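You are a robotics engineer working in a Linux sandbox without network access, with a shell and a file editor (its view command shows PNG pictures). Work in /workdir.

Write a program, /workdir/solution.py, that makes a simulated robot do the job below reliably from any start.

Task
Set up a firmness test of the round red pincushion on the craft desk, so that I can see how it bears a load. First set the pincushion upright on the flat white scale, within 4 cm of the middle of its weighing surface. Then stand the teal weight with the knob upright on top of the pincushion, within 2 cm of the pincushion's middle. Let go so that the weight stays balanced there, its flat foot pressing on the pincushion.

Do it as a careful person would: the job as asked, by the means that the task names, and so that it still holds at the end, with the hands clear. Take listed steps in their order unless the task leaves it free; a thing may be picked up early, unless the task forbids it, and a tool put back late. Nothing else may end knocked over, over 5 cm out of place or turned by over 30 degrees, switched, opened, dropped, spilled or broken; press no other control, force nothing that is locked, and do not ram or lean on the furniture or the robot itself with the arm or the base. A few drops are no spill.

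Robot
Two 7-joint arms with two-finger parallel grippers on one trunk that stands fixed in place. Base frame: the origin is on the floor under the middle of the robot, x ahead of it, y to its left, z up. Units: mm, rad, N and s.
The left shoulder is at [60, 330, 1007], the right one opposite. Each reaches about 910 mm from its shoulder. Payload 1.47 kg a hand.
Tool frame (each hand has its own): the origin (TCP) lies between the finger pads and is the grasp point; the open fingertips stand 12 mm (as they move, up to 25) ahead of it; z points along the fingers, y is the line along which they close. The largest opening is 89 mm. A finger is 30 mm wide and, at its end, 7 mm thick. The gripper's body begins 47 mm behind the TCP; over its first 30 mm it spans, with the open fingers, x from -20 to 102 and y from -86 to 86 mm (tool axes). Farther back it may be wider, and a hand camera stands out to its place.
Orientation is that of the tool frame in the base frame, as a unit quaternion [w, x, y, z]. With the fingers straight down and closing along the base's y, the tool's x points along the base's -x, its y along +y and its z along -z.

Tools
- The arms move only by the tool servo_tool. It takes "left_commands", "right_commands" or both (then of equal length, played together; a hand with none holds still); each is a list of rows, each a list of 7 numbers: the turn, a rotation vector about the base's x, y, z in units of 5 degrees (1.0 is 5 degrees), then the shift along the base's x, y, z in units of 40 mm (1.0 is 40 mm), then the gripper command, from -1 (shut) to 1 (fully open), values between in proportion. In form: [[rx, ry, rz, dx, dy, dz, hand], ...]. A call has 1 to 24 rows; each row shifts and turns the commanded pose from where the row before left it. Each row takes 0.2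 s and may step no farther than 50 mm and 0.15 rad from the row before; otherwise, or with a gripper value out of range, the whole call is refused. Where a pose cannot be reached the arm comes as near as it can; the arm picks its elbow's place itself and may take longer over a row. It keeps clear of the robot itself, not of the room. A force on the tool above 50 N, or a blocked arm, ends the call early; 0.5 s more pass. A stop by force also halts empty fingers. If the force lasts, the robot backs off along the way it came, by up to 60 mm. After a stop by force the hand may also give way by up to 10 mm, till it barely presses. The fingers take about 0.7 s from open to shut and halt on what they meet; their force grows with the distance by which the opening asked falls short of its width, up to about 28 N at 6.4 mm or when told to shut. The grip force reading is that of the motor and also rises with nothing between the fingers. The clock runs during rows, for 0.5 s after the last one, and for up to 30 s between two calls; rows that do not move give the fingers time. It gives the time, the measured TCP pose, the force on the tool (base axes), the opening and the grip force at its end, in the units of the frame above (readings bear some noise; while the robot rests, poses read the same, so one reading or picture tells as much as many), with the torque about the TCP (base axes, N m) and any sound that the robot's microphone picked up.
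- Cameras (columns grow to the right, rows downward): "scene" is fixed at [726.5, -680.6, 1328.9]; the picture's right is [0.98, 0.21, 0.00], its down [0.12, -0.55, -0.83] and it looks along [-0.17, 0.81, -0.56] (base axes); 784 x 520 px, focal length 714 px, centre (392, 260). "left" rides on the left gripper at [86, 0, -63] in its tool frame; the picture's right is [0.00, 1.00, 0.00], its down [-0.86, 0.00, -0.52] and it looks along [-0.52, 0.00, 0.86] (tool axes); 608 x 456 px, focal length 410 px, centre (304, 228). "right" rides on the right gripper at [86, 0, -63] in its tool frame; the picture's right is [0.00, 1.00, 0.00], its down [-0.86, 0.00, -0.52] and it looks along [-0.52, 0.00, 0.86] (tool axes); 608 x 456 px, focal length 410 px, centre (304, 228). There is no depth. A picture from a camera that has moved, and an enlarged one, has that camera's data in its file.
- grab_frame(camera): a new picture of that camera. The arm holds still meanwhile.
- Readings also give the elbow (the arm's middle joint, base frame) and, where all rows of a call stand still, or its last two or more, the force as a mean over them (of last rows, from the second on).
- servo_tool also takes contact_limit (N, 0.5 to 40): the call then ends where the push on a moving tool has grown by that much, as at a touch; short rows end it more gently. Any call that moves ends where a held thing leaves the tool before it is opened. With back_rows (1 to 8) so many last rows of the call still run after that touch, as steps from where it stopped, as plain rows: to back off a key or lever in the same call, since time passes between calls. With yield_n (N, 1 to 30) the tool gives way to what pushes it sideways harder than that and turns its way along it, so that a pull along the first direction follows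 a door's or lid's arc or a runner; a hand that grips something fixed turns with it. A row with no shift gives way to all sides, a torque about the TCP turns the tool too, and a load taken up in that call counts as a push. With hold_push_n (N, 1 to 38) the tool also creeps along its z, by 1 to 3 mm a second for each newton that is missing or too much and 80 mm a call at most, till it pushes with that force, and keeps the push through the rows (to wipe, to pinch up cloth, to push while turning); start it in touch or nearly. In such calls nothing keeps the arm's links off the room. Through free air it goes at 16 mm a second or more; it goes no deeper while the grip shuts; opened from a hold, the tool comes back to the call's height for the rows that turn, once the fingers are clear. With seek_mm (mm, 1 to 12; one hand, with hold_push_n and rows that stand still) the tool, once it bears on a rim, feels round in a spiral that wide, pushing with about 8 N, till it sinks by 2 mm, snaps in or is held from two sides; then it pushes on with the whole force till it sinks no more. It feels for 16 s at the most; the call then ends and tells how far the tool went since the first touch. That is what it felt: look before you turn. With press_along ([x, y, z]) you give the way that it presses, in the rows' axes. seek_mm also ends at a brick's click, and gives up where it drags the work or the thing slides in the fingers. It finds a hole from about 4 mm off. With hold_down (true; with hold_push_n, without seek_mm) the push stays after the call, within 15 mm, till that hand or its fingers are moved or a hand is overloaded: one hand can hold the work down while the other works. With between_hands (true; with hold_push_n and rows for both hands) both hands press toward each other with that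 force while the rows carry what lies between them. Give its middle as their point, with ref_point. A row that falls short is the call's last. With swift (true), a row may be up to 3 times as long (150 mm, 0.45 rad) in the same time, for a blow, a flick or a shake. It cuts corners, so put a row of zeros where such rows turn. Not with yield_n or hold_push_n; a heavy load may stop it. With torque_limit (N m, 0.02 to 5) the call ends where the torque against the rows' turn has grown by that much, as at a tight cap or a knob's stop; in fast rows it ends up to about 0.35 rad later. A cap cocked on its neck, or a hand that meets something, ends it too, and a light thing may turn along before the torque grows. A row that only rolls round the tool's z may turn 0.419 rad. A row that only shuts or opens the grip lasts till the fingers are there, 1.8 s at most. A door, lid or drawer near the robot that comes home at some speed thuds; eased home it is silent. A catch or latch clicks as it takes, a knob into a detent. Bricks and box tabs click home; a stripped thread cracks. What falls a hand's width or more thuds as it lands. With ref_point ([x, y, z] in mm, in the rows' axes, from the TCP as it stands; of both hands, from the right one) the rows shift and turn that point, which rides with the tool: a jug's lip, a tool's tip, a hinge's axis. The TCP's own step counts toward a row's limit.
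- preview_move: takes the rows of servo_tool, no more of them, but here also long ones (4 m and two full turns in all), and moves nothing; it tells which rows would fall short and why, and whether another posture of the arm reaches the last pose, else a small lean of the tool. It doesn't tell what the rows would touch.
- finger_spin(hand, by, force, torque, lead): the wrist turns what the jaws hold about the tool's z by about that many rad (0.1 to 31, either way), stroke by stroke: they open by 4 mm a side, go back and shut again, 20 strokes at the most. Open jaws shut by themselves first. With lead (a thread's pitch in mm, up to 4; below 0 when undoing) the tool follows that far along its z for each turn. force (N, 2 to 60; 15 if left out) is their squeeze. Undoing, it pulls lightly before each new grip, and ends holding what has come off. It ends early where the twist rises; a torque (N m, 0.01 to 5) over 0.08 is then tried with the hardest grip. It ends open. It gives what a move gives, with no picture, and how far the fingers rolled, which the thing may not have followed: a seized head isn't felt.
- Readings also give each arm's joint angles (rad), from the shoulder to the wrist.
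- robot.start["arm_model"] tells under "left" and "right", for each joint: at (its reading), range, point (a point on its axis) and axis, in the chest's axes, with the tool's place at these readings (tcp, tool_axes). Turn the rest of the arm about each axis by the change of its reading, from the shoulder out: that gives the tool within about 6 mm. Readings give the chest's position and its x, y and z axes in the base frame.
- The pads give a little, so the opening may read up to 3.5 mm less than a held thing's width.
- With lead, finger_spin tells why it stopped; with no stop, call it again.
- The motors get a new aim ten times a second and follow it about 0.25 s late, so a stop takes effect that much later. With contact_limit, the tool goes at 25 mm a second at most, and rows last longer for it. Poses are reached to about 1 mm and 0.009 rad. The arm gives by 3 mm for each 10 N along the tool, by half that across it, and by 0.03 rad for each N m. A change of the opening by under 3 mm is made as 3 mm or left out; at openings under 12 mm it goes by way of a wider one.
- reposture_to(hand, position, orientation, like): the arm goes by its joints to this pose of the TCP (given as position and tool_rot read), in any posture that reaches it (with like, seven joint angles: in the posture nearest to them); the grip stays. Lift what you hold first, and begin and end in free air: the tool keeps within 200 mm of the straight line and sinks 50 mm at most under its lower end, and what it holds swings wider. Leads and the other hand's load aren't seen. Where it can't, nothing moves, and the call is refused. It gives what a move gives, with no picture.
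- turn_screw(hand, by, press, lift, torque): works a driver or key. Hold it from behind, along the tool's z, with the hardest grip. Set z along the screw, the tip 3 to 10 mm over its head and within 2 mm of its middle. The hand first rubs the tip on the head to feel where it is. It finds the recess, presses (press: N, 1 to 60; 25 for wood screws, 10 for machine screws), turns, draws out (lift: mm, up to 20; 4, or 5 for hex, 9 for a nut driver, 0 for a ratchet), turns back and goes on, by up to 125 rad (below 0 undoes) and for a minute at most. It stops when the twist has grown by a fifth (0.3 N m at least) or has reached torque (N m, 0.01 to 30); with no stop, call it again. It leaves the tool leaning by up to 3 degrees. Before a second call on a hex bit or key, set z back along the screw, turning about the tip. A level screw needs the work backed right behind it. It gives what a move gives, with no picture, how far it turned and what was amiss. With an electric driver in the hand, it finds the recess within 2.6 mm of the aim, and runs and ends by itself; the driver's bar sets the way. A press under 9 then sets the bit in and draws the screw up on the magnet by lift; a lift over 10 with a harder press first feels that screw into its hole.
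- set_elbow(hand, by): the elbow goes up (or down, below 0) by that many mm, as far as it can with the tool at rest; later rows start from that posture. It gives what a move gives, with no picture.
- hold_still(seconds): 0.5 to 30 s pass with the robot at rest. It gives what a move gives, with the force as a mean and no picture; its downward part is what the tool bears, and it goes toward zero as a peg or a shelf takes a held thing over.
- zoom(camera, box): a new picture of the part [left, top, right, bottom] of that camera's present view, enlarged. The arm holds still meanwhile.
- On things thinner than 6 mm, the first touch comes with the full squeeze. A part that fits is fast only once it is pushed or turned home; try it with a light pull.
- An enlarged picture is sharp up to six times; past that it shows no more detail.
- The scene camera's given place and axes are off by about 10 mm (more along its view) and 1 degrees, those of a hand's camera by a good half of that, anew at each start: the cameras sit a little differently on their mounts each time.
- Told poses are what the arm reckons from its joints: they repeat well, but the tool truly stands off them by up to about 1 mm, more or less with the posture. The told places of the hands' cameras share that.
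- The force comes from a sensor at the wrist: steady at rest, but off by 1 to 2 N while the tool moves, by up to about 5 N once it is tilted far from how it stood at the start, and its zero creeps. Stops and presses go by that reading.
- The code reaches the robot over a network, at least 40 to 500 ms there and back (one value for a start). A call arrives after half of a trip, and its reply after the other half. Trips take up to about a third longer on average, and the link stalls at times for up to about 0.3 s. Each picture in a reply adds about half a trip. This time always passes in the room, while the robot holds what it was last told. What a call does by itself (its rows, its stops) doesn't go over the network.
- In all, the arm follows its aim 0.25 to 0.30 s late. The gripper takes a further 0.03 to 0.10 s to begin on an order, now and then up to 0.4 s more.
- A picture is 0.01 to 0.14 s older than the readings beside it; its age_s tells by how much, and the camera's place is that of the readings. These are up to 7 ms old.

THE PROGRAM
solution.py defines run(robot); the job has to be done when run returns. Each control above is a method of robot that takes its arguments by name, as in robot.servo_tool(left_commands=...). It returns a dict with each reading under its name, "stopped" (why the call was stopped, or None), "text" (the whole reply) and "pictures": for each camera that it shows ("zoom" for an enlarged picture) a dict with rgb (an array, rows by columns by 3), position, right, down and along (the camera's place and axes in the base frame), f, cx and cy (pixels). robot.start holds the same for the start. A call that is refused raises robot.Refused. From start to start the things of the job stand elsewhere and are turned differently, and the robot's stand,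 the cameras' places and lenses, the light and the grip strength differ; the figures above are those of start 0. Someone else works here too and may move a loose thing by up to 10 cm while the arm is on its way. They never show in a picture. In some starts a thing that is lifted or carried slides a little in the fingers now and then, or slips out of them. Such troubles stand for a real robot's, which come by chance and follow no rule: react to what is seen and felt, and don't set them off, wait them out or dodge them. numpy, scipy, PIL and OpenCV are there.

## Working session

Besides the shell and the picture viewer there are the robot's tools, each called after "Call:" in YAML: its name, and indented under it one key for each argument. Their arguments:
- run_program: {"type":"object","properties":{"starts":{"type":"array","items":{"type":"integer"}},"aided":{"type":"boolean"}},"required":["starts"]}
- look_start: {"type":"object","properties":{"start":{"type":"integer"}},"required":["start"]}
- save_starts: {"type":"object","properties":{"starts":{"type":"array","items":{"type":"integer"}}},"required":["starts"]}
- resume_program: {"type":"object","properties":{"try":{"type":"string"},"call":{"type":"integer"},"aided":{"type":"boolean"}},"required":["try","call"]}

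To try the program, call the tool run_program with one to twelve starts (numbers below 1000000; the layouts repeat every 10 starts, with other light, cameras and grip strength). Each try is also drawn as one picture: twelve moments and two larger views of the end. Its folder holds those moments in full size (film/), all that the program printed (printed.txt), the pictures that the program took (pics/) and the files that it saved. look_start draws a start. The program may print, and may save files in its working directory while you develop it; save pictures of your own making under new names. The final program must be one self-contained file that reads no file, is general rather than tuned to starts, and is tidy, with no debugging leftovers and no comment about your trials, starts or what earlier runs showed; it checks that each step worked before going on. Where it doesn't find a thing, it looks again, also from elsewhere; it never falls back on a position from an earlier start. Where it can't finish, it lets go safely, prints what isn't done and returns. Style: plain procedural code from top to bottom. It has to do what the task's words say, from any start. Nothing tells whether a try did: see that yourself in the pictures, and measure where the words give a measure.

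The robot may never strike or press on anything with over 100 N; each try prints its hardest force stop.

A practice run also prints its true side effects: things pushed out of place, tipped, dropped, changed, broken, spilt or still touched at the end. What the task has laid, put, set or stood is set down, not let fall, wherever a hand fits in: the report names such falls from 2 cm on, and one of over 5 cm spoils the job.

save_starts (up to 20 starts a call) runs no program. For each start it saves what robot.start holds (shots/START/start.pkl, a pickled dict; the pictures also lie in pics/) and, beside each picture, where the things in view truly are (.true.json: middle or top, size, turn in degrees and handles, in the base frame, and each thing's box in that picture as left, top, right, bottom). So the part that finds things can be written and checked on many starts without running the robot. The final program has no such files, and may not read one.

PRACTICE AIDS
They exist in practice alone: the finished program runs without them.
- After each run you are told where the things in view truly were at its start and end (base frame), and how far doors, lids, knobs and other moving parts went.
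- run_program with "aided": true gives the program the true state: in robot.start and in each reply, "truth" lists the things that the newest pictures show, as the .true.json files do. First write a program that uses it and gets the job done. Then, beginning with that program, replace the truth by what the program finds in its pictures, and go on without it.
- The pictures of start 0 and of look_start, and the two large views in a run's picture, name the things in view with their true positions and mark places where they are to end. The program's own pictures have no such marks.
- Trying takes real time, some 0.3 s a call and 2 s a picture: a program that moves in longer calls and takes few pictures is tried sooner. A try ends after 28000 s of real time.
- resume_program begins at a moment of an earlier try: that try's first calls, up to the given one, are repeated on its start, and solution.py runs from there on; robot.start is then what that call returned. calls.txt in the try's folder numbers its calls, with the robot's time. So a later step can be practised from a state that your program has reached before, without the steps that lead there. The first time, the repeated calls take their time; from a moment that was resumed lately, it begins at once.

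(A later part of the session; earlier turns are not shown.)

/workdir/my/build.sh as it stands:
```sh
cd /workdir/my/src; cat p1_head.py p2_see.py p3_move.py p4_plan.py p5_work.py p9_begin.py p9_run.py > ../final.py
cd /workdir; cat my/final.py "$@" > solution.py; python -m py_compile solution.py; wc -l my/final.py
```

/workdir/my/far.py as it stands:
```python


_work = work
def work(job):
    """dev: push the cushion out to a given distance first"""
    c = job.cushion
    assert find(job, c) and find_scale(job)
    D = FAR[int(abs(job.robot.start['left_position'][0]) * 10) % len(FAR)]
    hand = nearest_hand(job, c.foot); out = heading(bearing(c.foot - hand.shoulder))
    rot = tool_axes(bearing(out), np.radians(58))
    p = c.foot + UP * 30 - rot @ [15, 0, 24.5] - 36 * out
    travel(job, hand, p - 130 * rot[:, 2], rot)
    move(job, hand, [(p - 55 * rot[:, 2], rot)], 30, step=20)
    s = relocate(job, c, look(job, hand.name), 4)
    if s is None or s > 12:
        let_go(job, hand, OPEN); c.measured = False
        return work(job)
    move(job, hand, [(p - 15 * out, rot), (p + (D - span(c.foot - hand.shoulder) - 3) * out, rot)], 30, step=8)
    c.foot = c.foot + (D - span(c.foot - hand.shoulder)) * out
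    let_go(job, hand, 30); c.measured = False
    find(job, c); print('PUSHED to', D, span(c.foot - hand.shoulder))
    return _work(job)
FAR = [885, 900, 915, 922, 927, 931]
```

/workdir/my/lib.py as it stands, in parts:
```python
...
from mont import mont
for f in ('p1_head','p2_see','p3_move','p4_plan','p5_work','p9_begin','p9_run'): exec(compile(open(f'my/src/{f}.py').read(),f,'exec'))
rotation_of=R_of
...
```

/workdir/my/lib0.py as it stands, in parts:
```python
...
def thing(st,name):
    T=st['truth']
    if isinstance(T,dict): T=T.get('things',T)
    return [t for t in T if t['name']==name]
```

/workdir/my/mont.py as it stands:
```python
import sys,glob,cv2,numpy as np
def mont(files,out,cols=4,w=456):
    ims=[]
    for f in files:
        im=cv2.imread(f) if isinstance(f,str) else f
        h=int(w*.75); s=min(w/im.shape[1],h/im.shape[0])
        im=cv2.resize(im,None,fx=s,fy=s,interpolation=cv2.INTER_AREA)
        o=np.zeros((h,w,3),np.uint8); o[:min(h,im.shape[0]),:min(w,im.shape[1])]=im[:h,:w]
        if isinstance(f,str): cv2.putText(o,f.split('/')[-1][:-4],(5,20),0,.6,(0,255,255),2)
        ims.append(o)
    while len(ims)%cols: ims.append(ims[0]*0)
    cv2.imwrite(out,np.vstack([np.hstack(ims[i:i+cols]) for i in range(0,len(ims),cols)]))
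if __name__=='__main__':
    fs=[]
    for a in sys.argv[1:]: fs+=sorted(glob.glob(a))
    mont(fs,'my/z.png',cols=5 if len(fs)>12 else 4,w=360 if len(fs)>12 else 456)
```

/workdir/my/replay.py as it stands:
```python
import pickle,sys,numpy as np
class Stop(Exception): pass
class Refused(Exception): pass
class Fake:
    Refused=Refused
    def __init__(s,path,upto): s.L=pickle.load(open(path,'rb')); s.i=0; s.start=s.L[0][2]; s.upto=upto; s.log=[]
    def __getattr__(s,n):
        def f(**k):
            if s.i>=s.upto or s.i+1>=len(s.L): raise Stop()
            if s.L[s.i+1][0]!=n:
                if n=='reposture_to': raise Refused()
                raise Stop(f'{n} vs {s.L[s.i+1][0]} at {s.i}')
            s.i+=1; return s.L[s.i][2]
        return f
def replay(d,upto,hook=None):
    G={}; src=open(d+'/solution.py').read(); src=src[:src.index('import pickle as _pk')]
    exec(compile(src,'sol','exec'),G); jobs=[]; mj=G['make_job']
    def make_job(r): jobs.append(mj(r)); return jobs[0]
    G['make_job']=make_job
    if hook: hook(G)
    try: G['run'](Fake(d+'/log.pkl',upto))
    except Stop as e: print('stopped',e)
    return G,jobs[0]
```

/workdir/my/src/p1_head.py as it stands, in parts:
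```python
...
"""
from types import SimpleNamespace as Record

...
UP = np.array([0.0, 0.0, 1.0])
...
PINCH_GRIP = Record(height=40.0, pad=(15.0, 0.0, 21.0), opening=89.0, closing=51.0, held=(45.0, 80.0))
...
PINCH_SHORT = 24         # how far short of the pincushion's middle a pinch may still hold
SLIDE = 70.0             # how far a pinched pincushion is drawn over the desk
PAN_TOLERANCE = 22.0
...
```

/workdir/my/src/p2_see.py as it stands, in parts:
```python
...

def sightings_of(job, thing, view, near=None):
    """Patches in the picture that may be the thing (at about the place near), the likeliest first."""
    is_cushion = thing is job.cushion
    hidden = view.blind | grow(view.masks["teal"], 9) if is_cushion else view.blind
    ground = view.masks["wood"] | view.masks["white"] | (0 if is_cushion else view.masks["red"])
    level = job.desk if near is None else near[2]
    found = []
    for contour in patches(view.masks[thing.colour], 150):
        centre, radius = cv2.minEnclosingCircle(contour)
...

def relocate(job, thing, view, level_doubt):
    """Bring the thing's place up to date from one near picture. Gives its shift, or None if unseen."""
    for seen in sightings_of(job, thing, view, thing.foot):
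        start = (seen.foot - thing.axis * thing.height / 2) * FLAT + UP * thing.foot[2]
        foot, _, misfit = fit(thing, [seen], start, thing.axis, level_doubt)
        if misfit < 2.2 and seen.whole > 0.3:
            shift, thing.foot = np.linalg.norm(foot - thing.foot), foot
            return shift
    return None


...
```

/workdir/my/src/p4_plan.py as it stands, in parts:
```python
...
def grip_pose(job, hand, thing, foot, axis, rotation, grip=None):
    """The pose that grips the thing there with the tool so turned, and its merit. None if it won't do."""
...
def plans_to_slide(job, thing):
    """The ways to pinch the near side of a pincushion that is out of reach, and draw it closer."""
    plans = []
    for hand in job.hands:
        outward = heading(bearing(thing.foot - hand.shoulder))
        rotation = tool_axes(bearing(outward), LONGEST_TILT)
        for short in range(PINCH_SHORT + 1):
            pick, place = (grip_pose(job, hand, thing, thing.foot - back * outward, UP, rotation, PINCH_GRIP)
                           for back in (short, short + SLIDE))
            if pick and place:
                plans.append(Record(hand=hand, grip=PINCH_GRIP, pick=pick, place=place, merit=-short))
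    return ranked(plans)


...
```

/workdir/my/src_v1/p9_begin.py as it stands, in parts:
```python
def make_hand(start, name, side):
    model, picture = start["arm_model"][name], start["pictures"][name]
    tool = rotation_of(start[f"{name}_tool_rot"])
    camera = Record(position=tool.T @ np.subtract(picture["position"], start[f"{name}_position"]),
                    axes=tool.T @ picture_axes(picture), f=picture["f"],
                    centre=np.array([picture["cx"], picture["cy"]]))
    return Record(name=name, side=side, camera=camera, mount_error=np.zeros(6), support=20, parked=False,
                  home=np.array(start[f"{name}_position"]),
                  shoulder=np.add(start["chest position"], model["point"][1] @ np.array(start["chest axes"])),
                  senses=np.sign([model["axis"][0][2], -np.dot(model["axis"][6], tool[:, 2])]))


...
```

View /workdir/my/z.png

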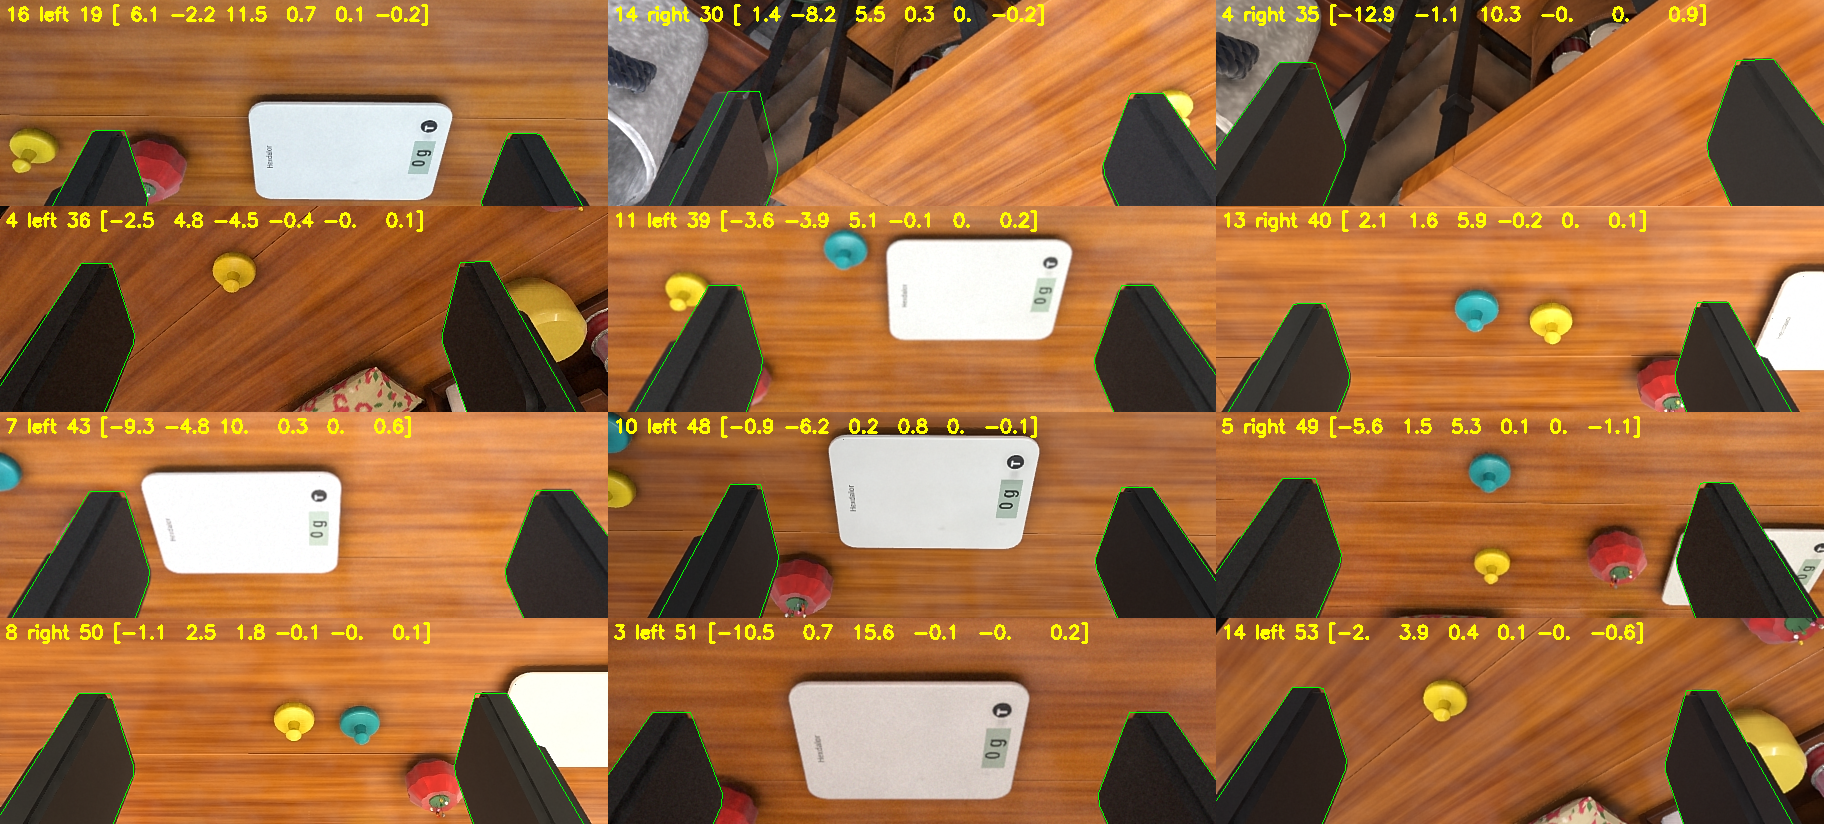

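```bash
cd /workdir; export OMP_NUM_THREADS=1 OPENBLAS_NUM_THREADS=1; sed -i 's/support=20/support=14/' my/src/p9_begin.py; cat > my/e12.py <<'E'
import sys; sys.path.insert(0,'my')
from replay import *
from mont import mont
import cv2
np.set_printoptions(precision=1,suppress=True,linewidth=170)
ims=[]
def hook(G):
    rl=G['relocate']
    def relocate(job,thing,view,ld):
        f0=thing.foot.copy()
        S=G['sightings_of'](job,thing,view,thing.foot)
        im=job.robot.L[job.robot.i][2]['pictures']; im=list(im.values())[0]['rgb'][...,::-1].copy()
        im[view.blind>0]//=2
        for s in S:
            for p in s.outline: cv2.circle(im,tuple(p.astype(int)),2,(0,255,0),-1)
            if s.leaf is not None:
                for p in s.leaf: cv2.circle(im,tuple(p.astype(int)),2,(0,255,255),-1)
        for part in thing.parts:
            cv2.polylines(im,[cv2.convexHull(G['project'](view,f0+part).astype(np.int32))],True,(255,0,0),1)
        r=rl(job,thing,view,ld)
        print(job.robot.i,thing.name,r,f0,[(s.foot,round(s.misfit,2),round(s.whole,2),round(s.cost,2),round(G['fit'](thing,[s],f0,thing.axis,ld)[2],2)) for s in S])
        if ld<1: ims.append(im)
        return r
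    G['relocate']=relocate
for d in sys.argv[1:]: replay('runs/'+d,999,hook)
mont(ims,'my/z.png',cols=3,w=608)
E
python my/e12.py 012_start0 012_start1 012_start2 012_start6 012_start10 012_start11 2>&1 | cut -c1-220; python - <<'E'
import pickle
L=pickle.load(open('runs/012_start10/log.pkl','rb'))
for i in range(72,84):
    n,k,o=L[i]; print(i,n,o.get('right_position'),o.get('right_width'),o.get('right_wrist_force'),str(o.get('stopped'))[:50])
E
```

```text
17 pincushion 52.379751701239314 [853.4 -33.  760.2] [(array([843.1, -84.4, 761. ]), np.float64(0.97), 1.0, np.float64(1.08), np.float64(1.04))]
34 pincushion 1.7586131610659936 [841.5 -92.5 760.2] [(array([840.2, -92.8, 761.5]), np.float64(1.0), 1.0, np.float64(1.11), np.float64(1.0))]
PUSHED to 922 918.4094537292743
52 pincushion 1.5915594596300335 [938.7 -63.  759.8] [(array([938. , -62.2, 761.1]), np.float64(0.91), 1.0, np.float64(0.91), np.float64(0.91))]
73 pincushion 0.9364189301406899 [873.9 -82.3 759.4] [(array([873.3, -81.8, 760. ]), np.float64(0.73), 1.0, np.float64(0.78), np.float64(0.73))]
100 teal weight 1.0734030330904196 [ 618.9 -213.3  759.8] [(array([ 619.2, -214.4,  760.1]), np.float64(0.13), 1.0, np.float64(1.09), np.float64(0.13))]
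104 pincushion None [703.3 119.9 773.7] [(array([703.9, 119.5, 772.5]), np.float64(2.4), 0.39, np.float64(5.73), np.float64(2.32))]
Done: the pincushion stands on the scale, and the teal weight on the pincushion.
19 pincushion 1.373425953555163 [867.3 -17.2 758.9] [(array([866.9, -17.4, 760.3]), np.float64(0.89), 1.0, np.float64(0.96), np.float64(0.89))]
PUSHED to 915 907.4045097802999
37 pincushion 5.076426137424595 [904.1   2.9 779.5] [(array([899.2,   2.8, 778.3]), np.float64(0.7), 1.0, np.float64(0.7), np.float64(0.71))]
56 pincushion 0.9623403104367828 [846.4  23.6 759.3] [(array([846.4,  24.3, 759.9]), np.float64(0.82), 1.0, np.float64(1.89), np.float64(0.83))]
81 teal weight 0.6229000030302123 [631.8 152.5 760.8] [(array([632.2, 152.9, 760.4]), np.float64(0.1), 1.0, np.float64(1.06), np.float64(0.11))]
85 pincushion 0.348146695669391 [702.5 296.3 777.1] [(array([702.3, 296.6, 775.8]), np.float64(1.38), 0.74, np.float64(1.97), np.float64(1.37))]
Done: the pincushion stands on the scale, and the teal weight on the pincushion.
16 pincushion 2.330421542255162 [ 866.3 -144.6  757.5] [(array([ 867.9, -144.5,  759.2]), np.float64(1.08), 1.0, np.float64(1.19), np.float64(1.07))]
PUSHED to 927 918.0056719144044
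34 pincushion 1.26286505748274 [ 954.4 -123.3  758. ] [(array([ 955. , -123.5,  759.2]), np.float64(0.84), 1.0, np.float64(0.89), np.float64(0.84))]
55 pincushion 1.918957143836411 [ 884.3 -137.1  758.4] [(array([ 885.2, -137.3,  760.2]), np.float64(0.81), 1.0, np.float64(1.92), np.float64(0.82))]
81 teal weight 2.6906634063502732 [598.6 -18.3 760. ] [(array([600.9, -17.4, 761.2]), np.float64(0.11), 1.0, np.float64(1.29), np.float64(0.11))]
85 pincushion 2.6883421784281794 [630.3 134.1 774.5] [(array([634.8, 143.4, 758.3]), np.float64(1.65), 0.36, np.float64(4.74), np.float64(1.52))]
Done: the pincushion stands on the scale, and the teal weight on the pincushion.
18 pincushion 6.645980549592613 [842.4 -79.4 759.8] [(array([840.5, -85.7, 761.2]), np.float64(0.71), 1.0, np.float64(0.84), np.float64(0.72))]
PUSHED to 900 834.863560411976
38 pincushion 0.9585154030922737 [ 875.4 -151.   761.2] [(array([ 874.6, -151.4,  760.7]), np.float64(0.74), 1.0, np.float64(0.95), np.float64(0.74))]
59 pincushion 2.0115199458131405 [738.  -69.4 759.8] [(array([736.4, -69.8, 761.1]), np.float64(0.78), 1.0, np.float64(0.84), np.float64(0.78))]
88 teal weight 0.5605755770121866 [ 771.2 -299.   760.4] [(array([ 771.2, -298.6,  760.8]), np.float64(0.16), 1.0, np.float64(0.16), np.float64(0.17))]
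92 pincushion 3.073292231875569 [820.7 130.9 776.6] [(array([823.2, 132.1, 777.1]), np.float64(0.8), 0.83, np.float64(0.81), np.float64(0.81))]
Done: the pincushion stands on the scale, and the teal weight on the pincushion.
16 pincushion 1.1868767033161556 [850.7 -33.1 758.2] [(array([851.5, -33.3, 759.1]), np.float64(0.92), 1.0, np.float64(1.24), np.float64(0.91))]
PUSHED to 922 913.3295189726155
34 pincushion 1.0689894620497409 [914.7  -7.8 757.8] [(array([915.3,  -8.2, 758.7]), np.float64(0.92), 1.0, np.float64(0.92), np.float64(0.92))]
55 pincushion 49.77023308821176 [850.7 -31.1 758. ] [(array([806.7, -54.4, 759.1]), np.float64(1.12), 0.73, np.float64(1.99), np.float64(1.21))]
The pincushion is no longer where it was; looking again.
72 pincushion 2.1136121011993394 [804.1 -54.9 758.4] [(array([805.7, -54.9, 760. ]), np.float64(0.77), 1.0, np.float64(1.31), np.float64(0.77))]
100 teal weight 2.262862591756806 [ 615.2 -213.1  759.3] [(array([ 616.9, -213.2,  761.2]), np.float64(0.12), 1.0, np.float64(1.73), np.float64(0.13))]
The teal weight slipped out of the hand; looking for it.
122 teal weight 1.2623424959440799 [ 620.5 -203.5  760. ] [(array([ 621.3, -203.9,  761.1]), np.float64(0.12), 1.0, np.float64(1.77), np.float64(0.12))]
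126 pincushion 1.316170524229245 [693.4 111.8 776.6] [(array([694.8, 112.5, 774.6]), np.float64(1.38), 0.58, np.float64(3.26), np.float64(1.37))]
Done: the pincushion stands on the scale, and the teal weight on the pincushion.
18 pincushion 1.017409542972292 [867.9 -16.9 759.8] [(array([867.2, -17.2, 760.7]), np.float64(0.92), 1.0, np.float64(1.0), np.float64(0.92))]
PUSHED to 931 923.8147208920687
37 pincushion 1.7255249987494485 [921.2   4.3 757.1] [(array([921.7,   4.5, 758.9]), np.float64(0.84), 1.0, np.float64(0.84), np.float64(0.84))]
58 pincushion 1.4822683547277729 [856.3  28.9 757.5] [(array([857.5,  28.8, 758.4]), np.float64(0.74), 1.0, np.float64(1.08), np.float64(0.74))]
84 teal weight 1.2047531432474783 [631.1 152.8 759. ] [(array([632.3, 152.8, 759.3]), np.float64(0.11), 1.0, np.float64(1.41), np.float64(0.11))]
88 pincushion 1.353329291142985 [701.4 296.3 775.3] [(array([702.6, 296.9, 775.1]), np.float64(1.06), 0.85, np.float64(1.08), np.float64(1.05))]
Done: the pincushion stands on the scale, and the teal weight on the pincushion.
72 grab_frame None None None None
73 servo_tool [806.3, -56.1, 789.7] 88.9 [0.2, -0.2, 0.4] None
74 servo_tool [806.9, -55.9, 792.1] 58.1 [-1.0, -0.2, 3.6] None
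75 servo_tool [738.3, 46.8, 825.4] 58.1 [0.5, -0.1, -0.3] None
76 grab_frame None None None None
77 servo_tool [695.0, 112.0, 826.7] 57.8 [0.4, -0.6, -0.3] None
78 servo_tool [694.6, 111.6, 820.4] 57.8 [0.5, -0.7, -0.1] stopped in row 5 (right hand): the force on the to
79 servo_tool [694.9, 112.3, 819.3] 57.8 [0.1, -0.1, 0.2] stopped in row 3 (right hand): the force on the to
80 servo_tool [694.7, 112.3, 819.8] 88.9 [0.3, -0.2, 0.5] None
81 servo_tool [663.3, 90.0, 884.1] 88.9 [0.5, -0.3, 0.1] None
82 servo_tool [663.3, 89.8, 947.9] 88.9 [0.3, -0.3, 0.2] None
83 reposture_to [698.3, 20.5, 968.5] 88.9 [0.2, -0.2, 0.4] None
```

View /workdir/my/z.png

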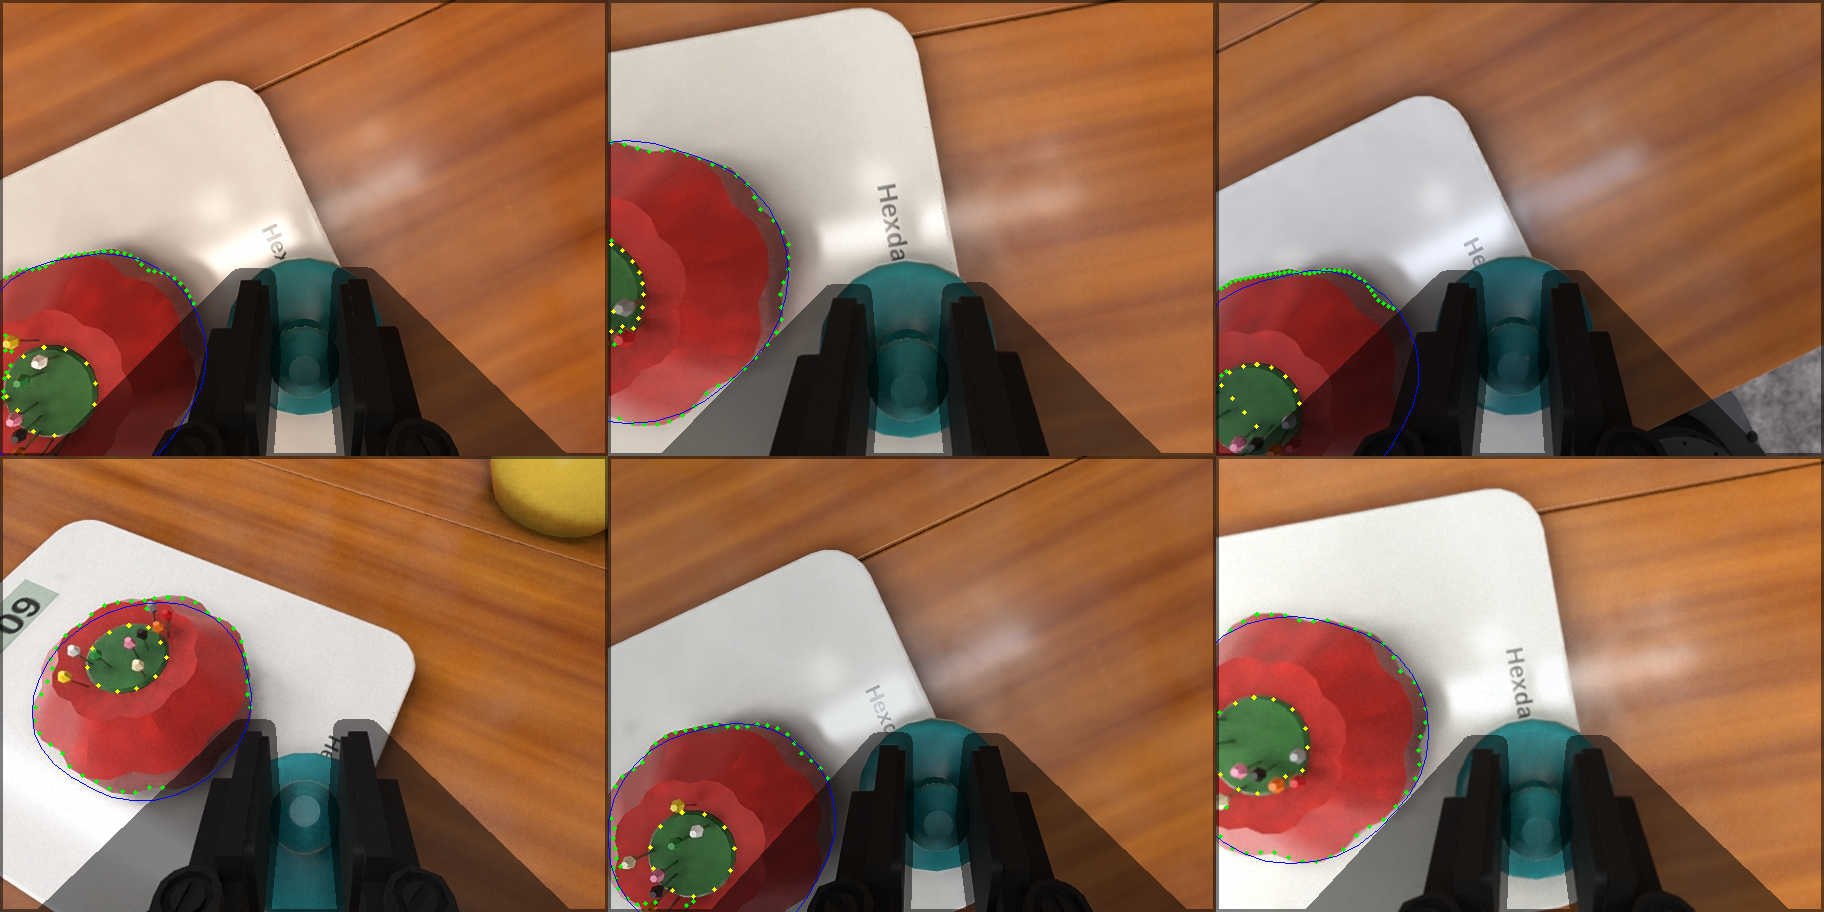

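```bash
cd /workdir; export OMP_NUM_THREADS=1 OPENBLAS_NUM_THREADS=1; python - <<'E'
import pickle,glob,cv2,sys
sys.path.insert(0,'my')
from mont import mont
import numpy as np
L=pickle.load(open('runs/012_start10/log.pkl','rb'))
for i in (78,79): print(L[i][2]['text'][:700]); print(np.round(L[i][1]['right_commands'],3).tolist()[:2],len(L[i][1]['right_commands']))
ims=[]
for d in ('012_start10','012_start0','012_start2'):
    L=pickle.load(open(f'runs/{d}/log.pkl','rb'))
    for i,(n,k,o) in enumerate(L):
        if n=='servo_tool' and k.get('contact_limit')==3:
            h='left' if 'left_commands' in k else 'right'
            print(d,i,h,L[i-1][2].get(h+'_wrist_force'),o[h+'_wrist_force'],o[h+'_position'],L[i+1][2].get(h+'_wrist_force'),L[i+1][2].get(h+'_position'))
            if L[i-2][0]=='grab_frame' and o[h+'_width']>40: ims.append(L[i-2][2]['pictures'][h]['rgb'][...,::-1].copy())
mont(ims,'my/z.png',cols=3,w=608)
E
```

```text
time_s: 116.6
left_position: [359.9, 249.9, 1085.0]
left_tool_rot: [0.001, 1.0, -0.001, -0.002]
left_wrist_force: [0.4, -0.2, -0.3]
left_ft_torque: [0.03, 0.06, 0.0]
left_width: 88.9
left_grip_force: 0.0
left_joint angles: [0.244, -0.565, 0.01, 2.217, 0.007, 1.492, 0.251]
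left_elbow: [-49.2, 357.0, 1282.9]
right_position: [694.6, 111.6, 820.4]
right_tool_rot: [-0.076, 0.922, 0.287, 0.247]
right_wrist_force: [0.5, -0.7, -0.1]
right_ft_torque: [0.08, 0.09, 0.03]
right_width: 57.8
right_grip_force: 7.8
right_joint angles: [0.578, 0.92, 0.04, 1.306, -0.075, 0.394, 0.051]
right_elbow: [281.1, -184.1, 1142.9]
right joints allow a turn about the tool's z of: [3.491, -3.491]
chest position: [0.0, 0.
[[-0.0, 0.002, 0.003, 0.0, 0.0, -0.072, 0.236], [-0.0, 0.002, 0.003, 0.0, 0.0, -0.072, 0.236]] 11
time_s: 118.0
left_position: [359.9, 249.8, 1085.0]
left_tool_rot: [0.001, 1.0, -0.001, -0.002]
left_wrist_force: [0.4, 0.0, -0.2]
left_ft_torque: [0.01, 0.05, 0.0]
left_width: 88.9
left_grip_force: 0.0
left_joint angles: [0.244, -0.565, 0.01, 2.217, 0.007, 1.492, 0.251]
left_elbow: [-49.2, 357.0, 1282.9]
right_position: [694.9, 112.3, 819.3]
right_tool_rot: [-0.077, 0.921, 0.291, 0.248]
right_wrist_force: [0.1, -0.1, 0.2]
right_ft_torque: [-0.02, 0.04, -0.02]
right_width: 57.8
right_grip_force: 8.0
right_joint angles: [0.572, 0.925, 0.047, 1.3, -0.075, 0.393, 0.04]
right_elbow: [282.0, -183.9, 1141.9]
right joints allow a turn about the tool's z of: [3.491, -3.491]
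chest position: [0.0, 0.1
[[0.002, 0.001, 0.006, 0.001, 0.001, -0.07, 0.236], [0.002, 0.001, 0.006, 0.001, 0.001, -0.07, 0.236]] 9
012_start10 78 right [0.4, -0.6, -0.3] [0.5, -0.7, -0.1] [694.6, 111.6, 820.4] [0.1, -0.1, 0.2] [694.9, 112.3, 819.3]
012_start10 79 right [0.5, -0.7, -0.1] [0.1, -0.1, 0.2] [694.9, 112.3, 819.3] [0.3, -0.2, 0.5] [694.7, 112.3, 819.8]
012_start10 128 left [0.1, 0.2, -2.1] [0.3, -0.2, -1.9] [693.1, 112.0, 874.9] [0.2, 0.1, -0.2] [693.0, 111.9, 875.1]
012_start0 79 right [4.1, -2.3, -1.5] [4.2, -2.0, -0.5] [700.7, 117.1, 810.5] [3.9, -2.2, -0.6] [700.7, 117.1, 810.5]
012_start0 106 left [-0.1, 0.1, -1.4] [-0.2, 0.3, -1.0] [700.5, 119.6, 874.1] [-0.1, 0.1, 0.2] [700.5, 119.5, 874.2]
012_start2 61 right [0.1, 0.2, -0.4] [0.2, 0.2, 0.5] [630.7, 132.1, 810.6] [0.1, -0.1, 0.2] [630.7, 132.1, 810.6]
012_start2 87 left [-0.2, -0.1, -2.1] [-0.4, 0.1, -0.7] [630.4, 136.3, 875.6] [-0.3, 0.0, 0.1] [630.4, 136.4, 875.6]
```

View /workdir/my/z.png

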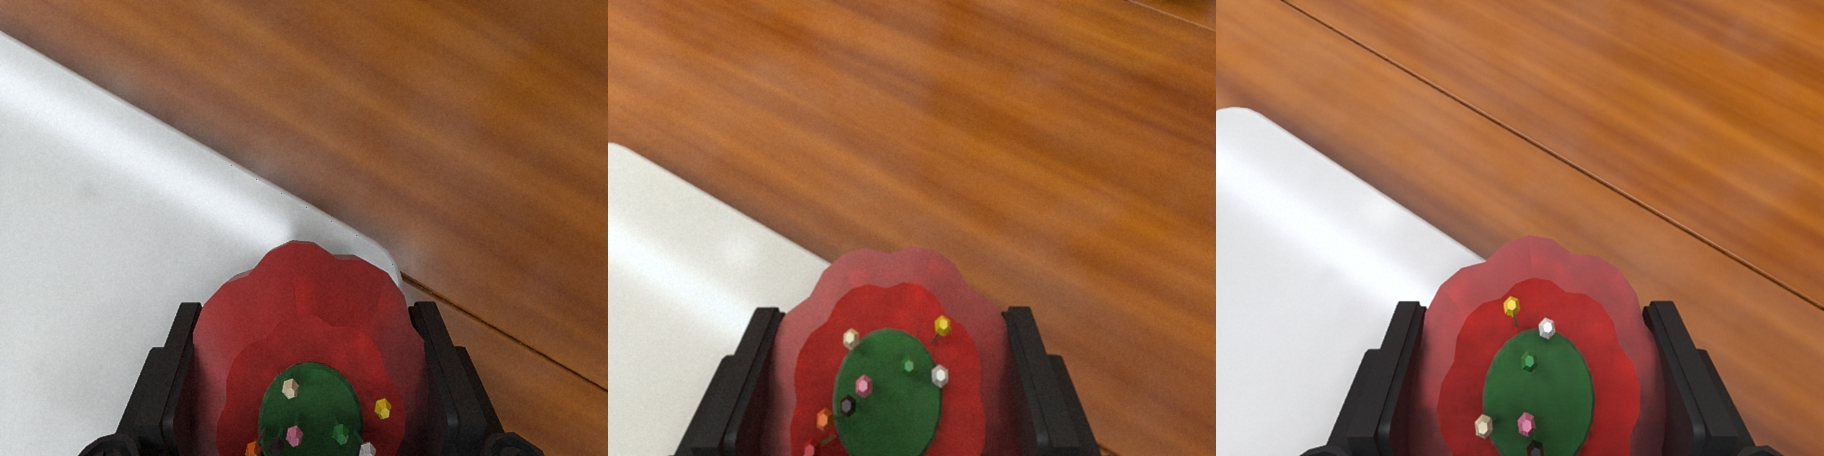

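```bash
cd /workdir; python - <<'E'
def sub(f, pairs):
    p=f'my/src/{f}.py'; s=open(p).read()
    for a,b in pairs:
        assert s.count(a)==1,(f,a,s.count(a))
        s=s.replace(a,b)
    open(p,'w').write(s)
sub('p1_head',[('SLIDE = 70.0             # how far','SLIDES = (70, 55, 40, 25)  # how far')])
sub('p4_plan',[('''        for short in range(PINCH_SHORT + 1):
            pick, place = (grip_pose(job, hand, thing, thing.foot - back * outward, UP, rotation, PINCH_GRIP)
                           for back in (short, short + SLIDE))
            if pick and place:
                plans.append(Record(hand=hand, grip=PINCH_GRIP, pick=pick, place=place, merit=-short))
''','''        poses = [grip_pose(job, hand, thing, thing.foot - back * outward, UP, rotation, PINCH_GRIP)
                 for back in range(PINCH_SHORT + SLIDE + 1)]
        for short in range(PINCH_SHORT + 1):
            way = list(takewhile(bool, poses[short:short + SLIDE + 1]))
            if len(way) > 20:
                plans.append(Record(hand=hand, grip=PINCH_GRIP, pick=way[0], place=way[-1], merit=-short))
''')])
sub('p1_head',[('SLIDES = (70, 55, 40, 25)  # how far a pinched pincushion is drawn over the desk','SLIDE = 70               # how far a pinched pincushion is drawn over the desk, where there is room'),
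('from types import','from itertools import takewhile\nfrom types import')])
E
sed -i 's/^FAR = .*/FAR = [915, 922, 927, 931, 935, 938]/' my/far.py; bash my/build.sh my/far.py my/dbg.py
```

```text
1001 my/final.py
```

Call:
run_program:
  starts: [9,1,12,29,16,21,22,20]

```text
start 9: the program ran to its end; ended at 169 s after 99 calls; force stops 0; side effects: none; picture: runs/013_start9/film.png
truly, at the start (base frame, mm): pincushion middle [898.0, -147.0, 784.0], turned 146.0 degrees; yarn scale pan top [748.0, 82.0, 778.0], turned -180.0 degrees; pattern weight middle [732.0, -356.0, 779.0], turned 171.0 degrees; yarn scale tare button middle [693.0, 186.0, 779.0], slid to -0.0 (shut 0.0, open 2.0); yarn scale middle [748.0, 100.0, 769.0], turned -180.0 degrees
truly, at the end (base frame, mm): pincushion middle [747.0, 80.0, 802.0], turned 165.0 degrees; yarn scale pan top [748.0, 82.0, 778.0], turned -180.0 degrees; pattern weight middle [748.0, 82.0, 845.0], turned -157.0 degrees
truly, parts that move: yarn scale tare button slides from 0 (shut) to 2 (open) mm: -0 at the start, -0 to -0 on the way, -0 at the end; pin tin lid turns from 0 (shut) to 105 (open) degrees: -0 at the start, -0 to -0 on the way, -0 at the end; bus tin lid turns from 0 (shut) to 105 (open) degrees: -0 at the start, -0 to -0 on the way, -0 at the end
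PUSHED to 931 917.7939998584079
Done: the pincushion stands on the scale, and the teal weight on the pincushion.

start 1: the program ran to its end; ended at 159 s after 100 calls; force stops 0; side effects: none; picture: runs/013_start1/film.png
truly, at the start (base frame, mm): pincushion middle [867.0, -17.0, 784.0], turned 11.0 degrees; yarn scale pan top [700.0, 295.0, 778.0], turned -180.0 degrees; pattern weight middle [633.0, 153.0, 779.0], turned -106.0 degrees; yarn scale tare button middle [645.0, 399.0, 779.0], slid to -0.0 (shut 0.0, open 2.0); yarn scale middle [700.0, 313.0, 769.0], turned -180.0 degrees; pattern weight middle [700.0, -57.0, 779.0], turned 0.0 degrees
truly, at the end (base frame, mm): pincushion middle [704.0, 297.0, 802.0], turned 28.0 degrees; pattern weight middle [703.0, 297.0, 845.0], turned -92.0 degrees; yarn scale tare button middle [645.0, 399.0, 779.0], slid to -0.0 (shut 0.0, open 2.0)
truly, parts that move: yarn scale tare button slides from 0 (shut) to 2 (open) mm: -0 at the start, -0 to -0 on the way, -0 at the end
PUSHED to 927 919.2685472432846
Done: the pincushion stands on the scale, and the teal weight on the pincushion.

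start 12: the program ran to its end; ended at 282 s after 185 calls; force stops 0; side effects: none; picture: runs/013_start12/film.png
truly, at the start (base frame, mm): pincushion middle [868.0, -145.0, 784.0], turned -10.0 degrees; yarn scale pan top [630.0, 132.0, 778.0], turned -180.0 degrees; pattern weight middle [601.0, -18.0, 779.0], turned -166.0 degrees; yarn scale tare button middle [575.0, 236.0, 779.0], slid to -0.0 (shut 0.0, open 2.0); pattern weight middle [630.0, -220.0, 779.0], turned 0.0 degrees; yarn scale middle [630.0, 150.0, 769.0], turned -180.0 degrees
truly, at the end (base frame, mm): pincushion middle [627.0, 137.0, 802.0], turned -34.0 degrees; pattern weight middle [627.0, 136.0, 845.0], turned -147.0 degrees; yarn scale tare button middle [569.0, 241.0, 779.0], slid to -0.0 (shut 0.0, open 2.0); pattern weight middle [630.0, -220.0, 779.0], turned 0.0 degrees; yarn scale middle [626.0, 156.0, 769.0], turned -179.0 degrees
truly, parts that move: yarn scale tare button slides from 0 (shut) to 2 (open) mm: -0 at the start, -0 to -0 on the way, -0 at the end
PUSHED to 927 857.1662128526457
The pincushion slipped out of the hand; looking for it.
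The teal weight slipped out of the hand; looking for it.
Done: the pincushion stands on the scale, and the teal weight on the pincushion.

start 29: the program ran to its end; ended at 56 s after 32 calls; force stops 0; side effects: none; picture: runs/013_start29/film.png
truly, at the start (base frame, mm): pincushion middle [898.0, -147.0, 784.0], turned 146.0 degrees; yarn scale pan top [748.0, 82.0, 778.0], turned 180.0 degrees; pattern weight middle [732.0, -356.0, 779.0], turned 171.0 degrees; yarn scale tare button middle [693.0, 186.0, 779.0], slid to -0.0 (shut 0.0, open 2.0); pattern weight middle [748.0, -270.0, 779.0], turned 0.0 degrees; yarn scale middle [748.0, 100.0, 769.0], turned 180.0 degrees
truly, at the end (base frame, mm): pincushion middle [954.0, -135.0, 784.0], turned 147.0 degrees; yarn scale pan top [748.0, 82.0, 778.0], turned 180.0 degrees; pattern weight middle [732.0, -356.0, 779.0], turned 171.0 degrees
truly, parts that move: yarn scale tare button slides from 0 (shut) to 2 (open) mm: -0 at the start, -0 to -0 on the way, -0 at the end; pin tin lid turns from 0 (shut) to 105 (open) degrees: -0 at the start, -0 to -0 on the way, -0 at the end
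PUSHED to 922 916.0505364534217
Not done: the pincushion is not known to stand on the scale, and the teal weight is not known to stand on the pincushion: no hand can take the pincushion to the scale.

start 16: the program ran to its end; ended at 317 s after 193 calls; force stops 0; side effects: none; picture: runs/013_start16/film.png
truly, at the start (base frame, mm): pincushion middle [841.0, -79.0, 784.0], turned 115.0 degrees; yarn scale pan top [824.0, 132.0, 778.0], turned -180.0 degrees; pattern weight middle [770.0, -298.0, 779.0], turned 138.0 degrees; yarn scale tare button middle [769.0, 236.0, 779.0], slid to -0.0 (shut 0.0, open 2.0); yarn scale middle [824.0, 150.0, 769.0], turned -180.0 degrees
truly, at the end (base frame, mm): pincushion middle [822.0, 132.0, 802.0], turned 143.0 degrees; yarn scale pan top [824.0, 132.0, 778.0], turned 180.0 degrees; pattern weight middle [821.0, 132.0, 845.0], turned 157.0 degrees
truly, parts that move: yarn scale tare button slides from 0 (shut) to 2 (open) mm: -0 at the start, -0 to -0 on the way, -0 at the end; pin tin lid turns from 0 (shut) to 105 (open) degrees: -0 at the start, -0 to -0 on the way, -0 at the end; bus tin lid turns from 0 (shut) to 105 (open) degrees: -0 at the start, -0 to -0 on the way, -0 at the end
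PUSHED to 931 921.3862278699415
The teal weight slipped out of the hand; looking for it.
The teal weight slipped out of the hand; looking for it.
The teal weight slipped out of the hand; looking for it.
Done: the pincushion stands on the scale, and the teal weight on the pincushion.

start 21: the program ran to its end; ended at 200 s after 118 calls; force stops 0; side effects: none; picture: runs/013_start21/film.png
truly, at the start (base frame, mm): pincushion middle [867.0, -17.0, 784.0], turned 11.0 degrees; yarn scale pan top [700.0, 295.0, 778.0], turned 180.0 degrees; pattern weight middle [633.0, 153.0, 779.0], turned -106.0 degrees; yarn scale tare button middle [645.0, 399.0, 779.0], slid to -0.0 (shut 0.0, open 2.0); pattern weight middle [700.0, -57.0, 779.0], turned 0.0 degrees; yarn scale middle [700.0, 313.0, 769.0], turned 180.0 degrees
truly, at the end (base frame, mm): pincushion middle [698.0, 297.0, 802.0], turned 24.0 degrees; yarn scale pan top [700.0, 296.0, 778.0], turned -180.0 degrees; pattern weight middle [699.0, 297.0, 845.0], turned -79.0 degrees; yarn scale tare button middle [644.0, 399.0, 779.0], slid to -0.0 (shut 0.0, open 2.0)
truly, parts that move: yarn scale tare button slides from 0 (shut) to 2 (open) mm: -0 at the start, -0 to -0 on the way, -0 at the end
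PUSHED to 927 918.483298577075
The pincushion slipped out of the hand; looking for it.
Done: the pincushion stands on the scale, and the teal weight on the pincushion.

start 22: the program ran to its end; ended at 423 s after 267 calls; force stops 0; side effects: none; picture: runs/013_start22/film.png
truly, at the start (base frame, mm): pincushion middle [868.0, -145.0, 784.0], turned -10.0 degrees; yarn scale pan top [630.0, 132.0, 778.0], turned -180.0 degrees; pattern weight middle [601.0, -18.0, 779.0], turned -166.0 degrees; yarn scale tare button middle [575.0, 236.0, 779.0], slid to -0.0 (shut 0.0, open 2.0); pattern weight middle [630.0, -220.0, 779.0], turned 0.0 degrees; yarn scale middle [630.0, 150.0, 769.0], turned -180.0 degrees
truly, at the end (base frame, mm): pincushion middle [986.0, -230.0, 784.0], turned -6.0 degrees; yarn scale pan top [630.0, 132.0, 778.0], turned -180.0 degrees; pattern weight middle [601.0, -18.0, 779.0], turned -166.0 degrees; yarn scale tare button middle [575.0, 236.0, 779.0], slid to -0.0 (shut 0.0, open 2.0); pattern weight middle [630.0, -220.0, 779.0], turned 0.0 degrees; yarn scale middle [630.0, 150.0, 769.0], turned -180.0 degrees
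truly, parts that move: yarn scale tare button slides from 0 (shut) to 2 (open) mm: -0 at the start, -0 to -0 on the way, -0 at the end
PUSHED to 938 928.9149118521067
Not done: the pincushion is not known to stand on the scale, and the teal weight is not known to stand on the pincushion: no hand can take the pincushion to the scale.

start 20: the program ran to its end; ended at 163 s after 98 calls; force stops 0; side effects: none; picture: runs/013_start20/film.png
truly, at the start (base frame, mm): pincushion middle [852.0, -33.0, 784.0], turned -71.0 degrees; yarn scale pan top [700.0, 115.0, 778.0], turned 180.0 degrees; pattern weight middle [618.0, -213.0, 779.0], turned 168.0 degrees; yarn scale tare button middle [645.0, 219.0, 779.0], slid to -0.0 (shut 0.0, open 2.0); yarn scale middle [700.0, 133.0, 769.0], turned 180.0 degrees; pattern weight middle [700.0, -237.0, 779.0], turned 0.0 degrees
truly, at the end (base frame, mm): pincushion middle [703.0, 114.0, 802.0], turned -64.0 degrees; pattern weight middle [704.0, 112.0, 845.0], turned -167.0 degrees; yarn scale tare button middle [645.0, 219.0, 779.0], slid to -0.0 (shut 0.0, open 2.0)
truly, parts that move: yarn scale tare button slides from 0 (shut) to 2 (open) mm: -0 at the start, -0 to -0 on the way, -0 at the end
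PUSHED to 915 906.5252653712139
Done: the pincushion stands on the scale, and the teal weight on the pincushion.
```

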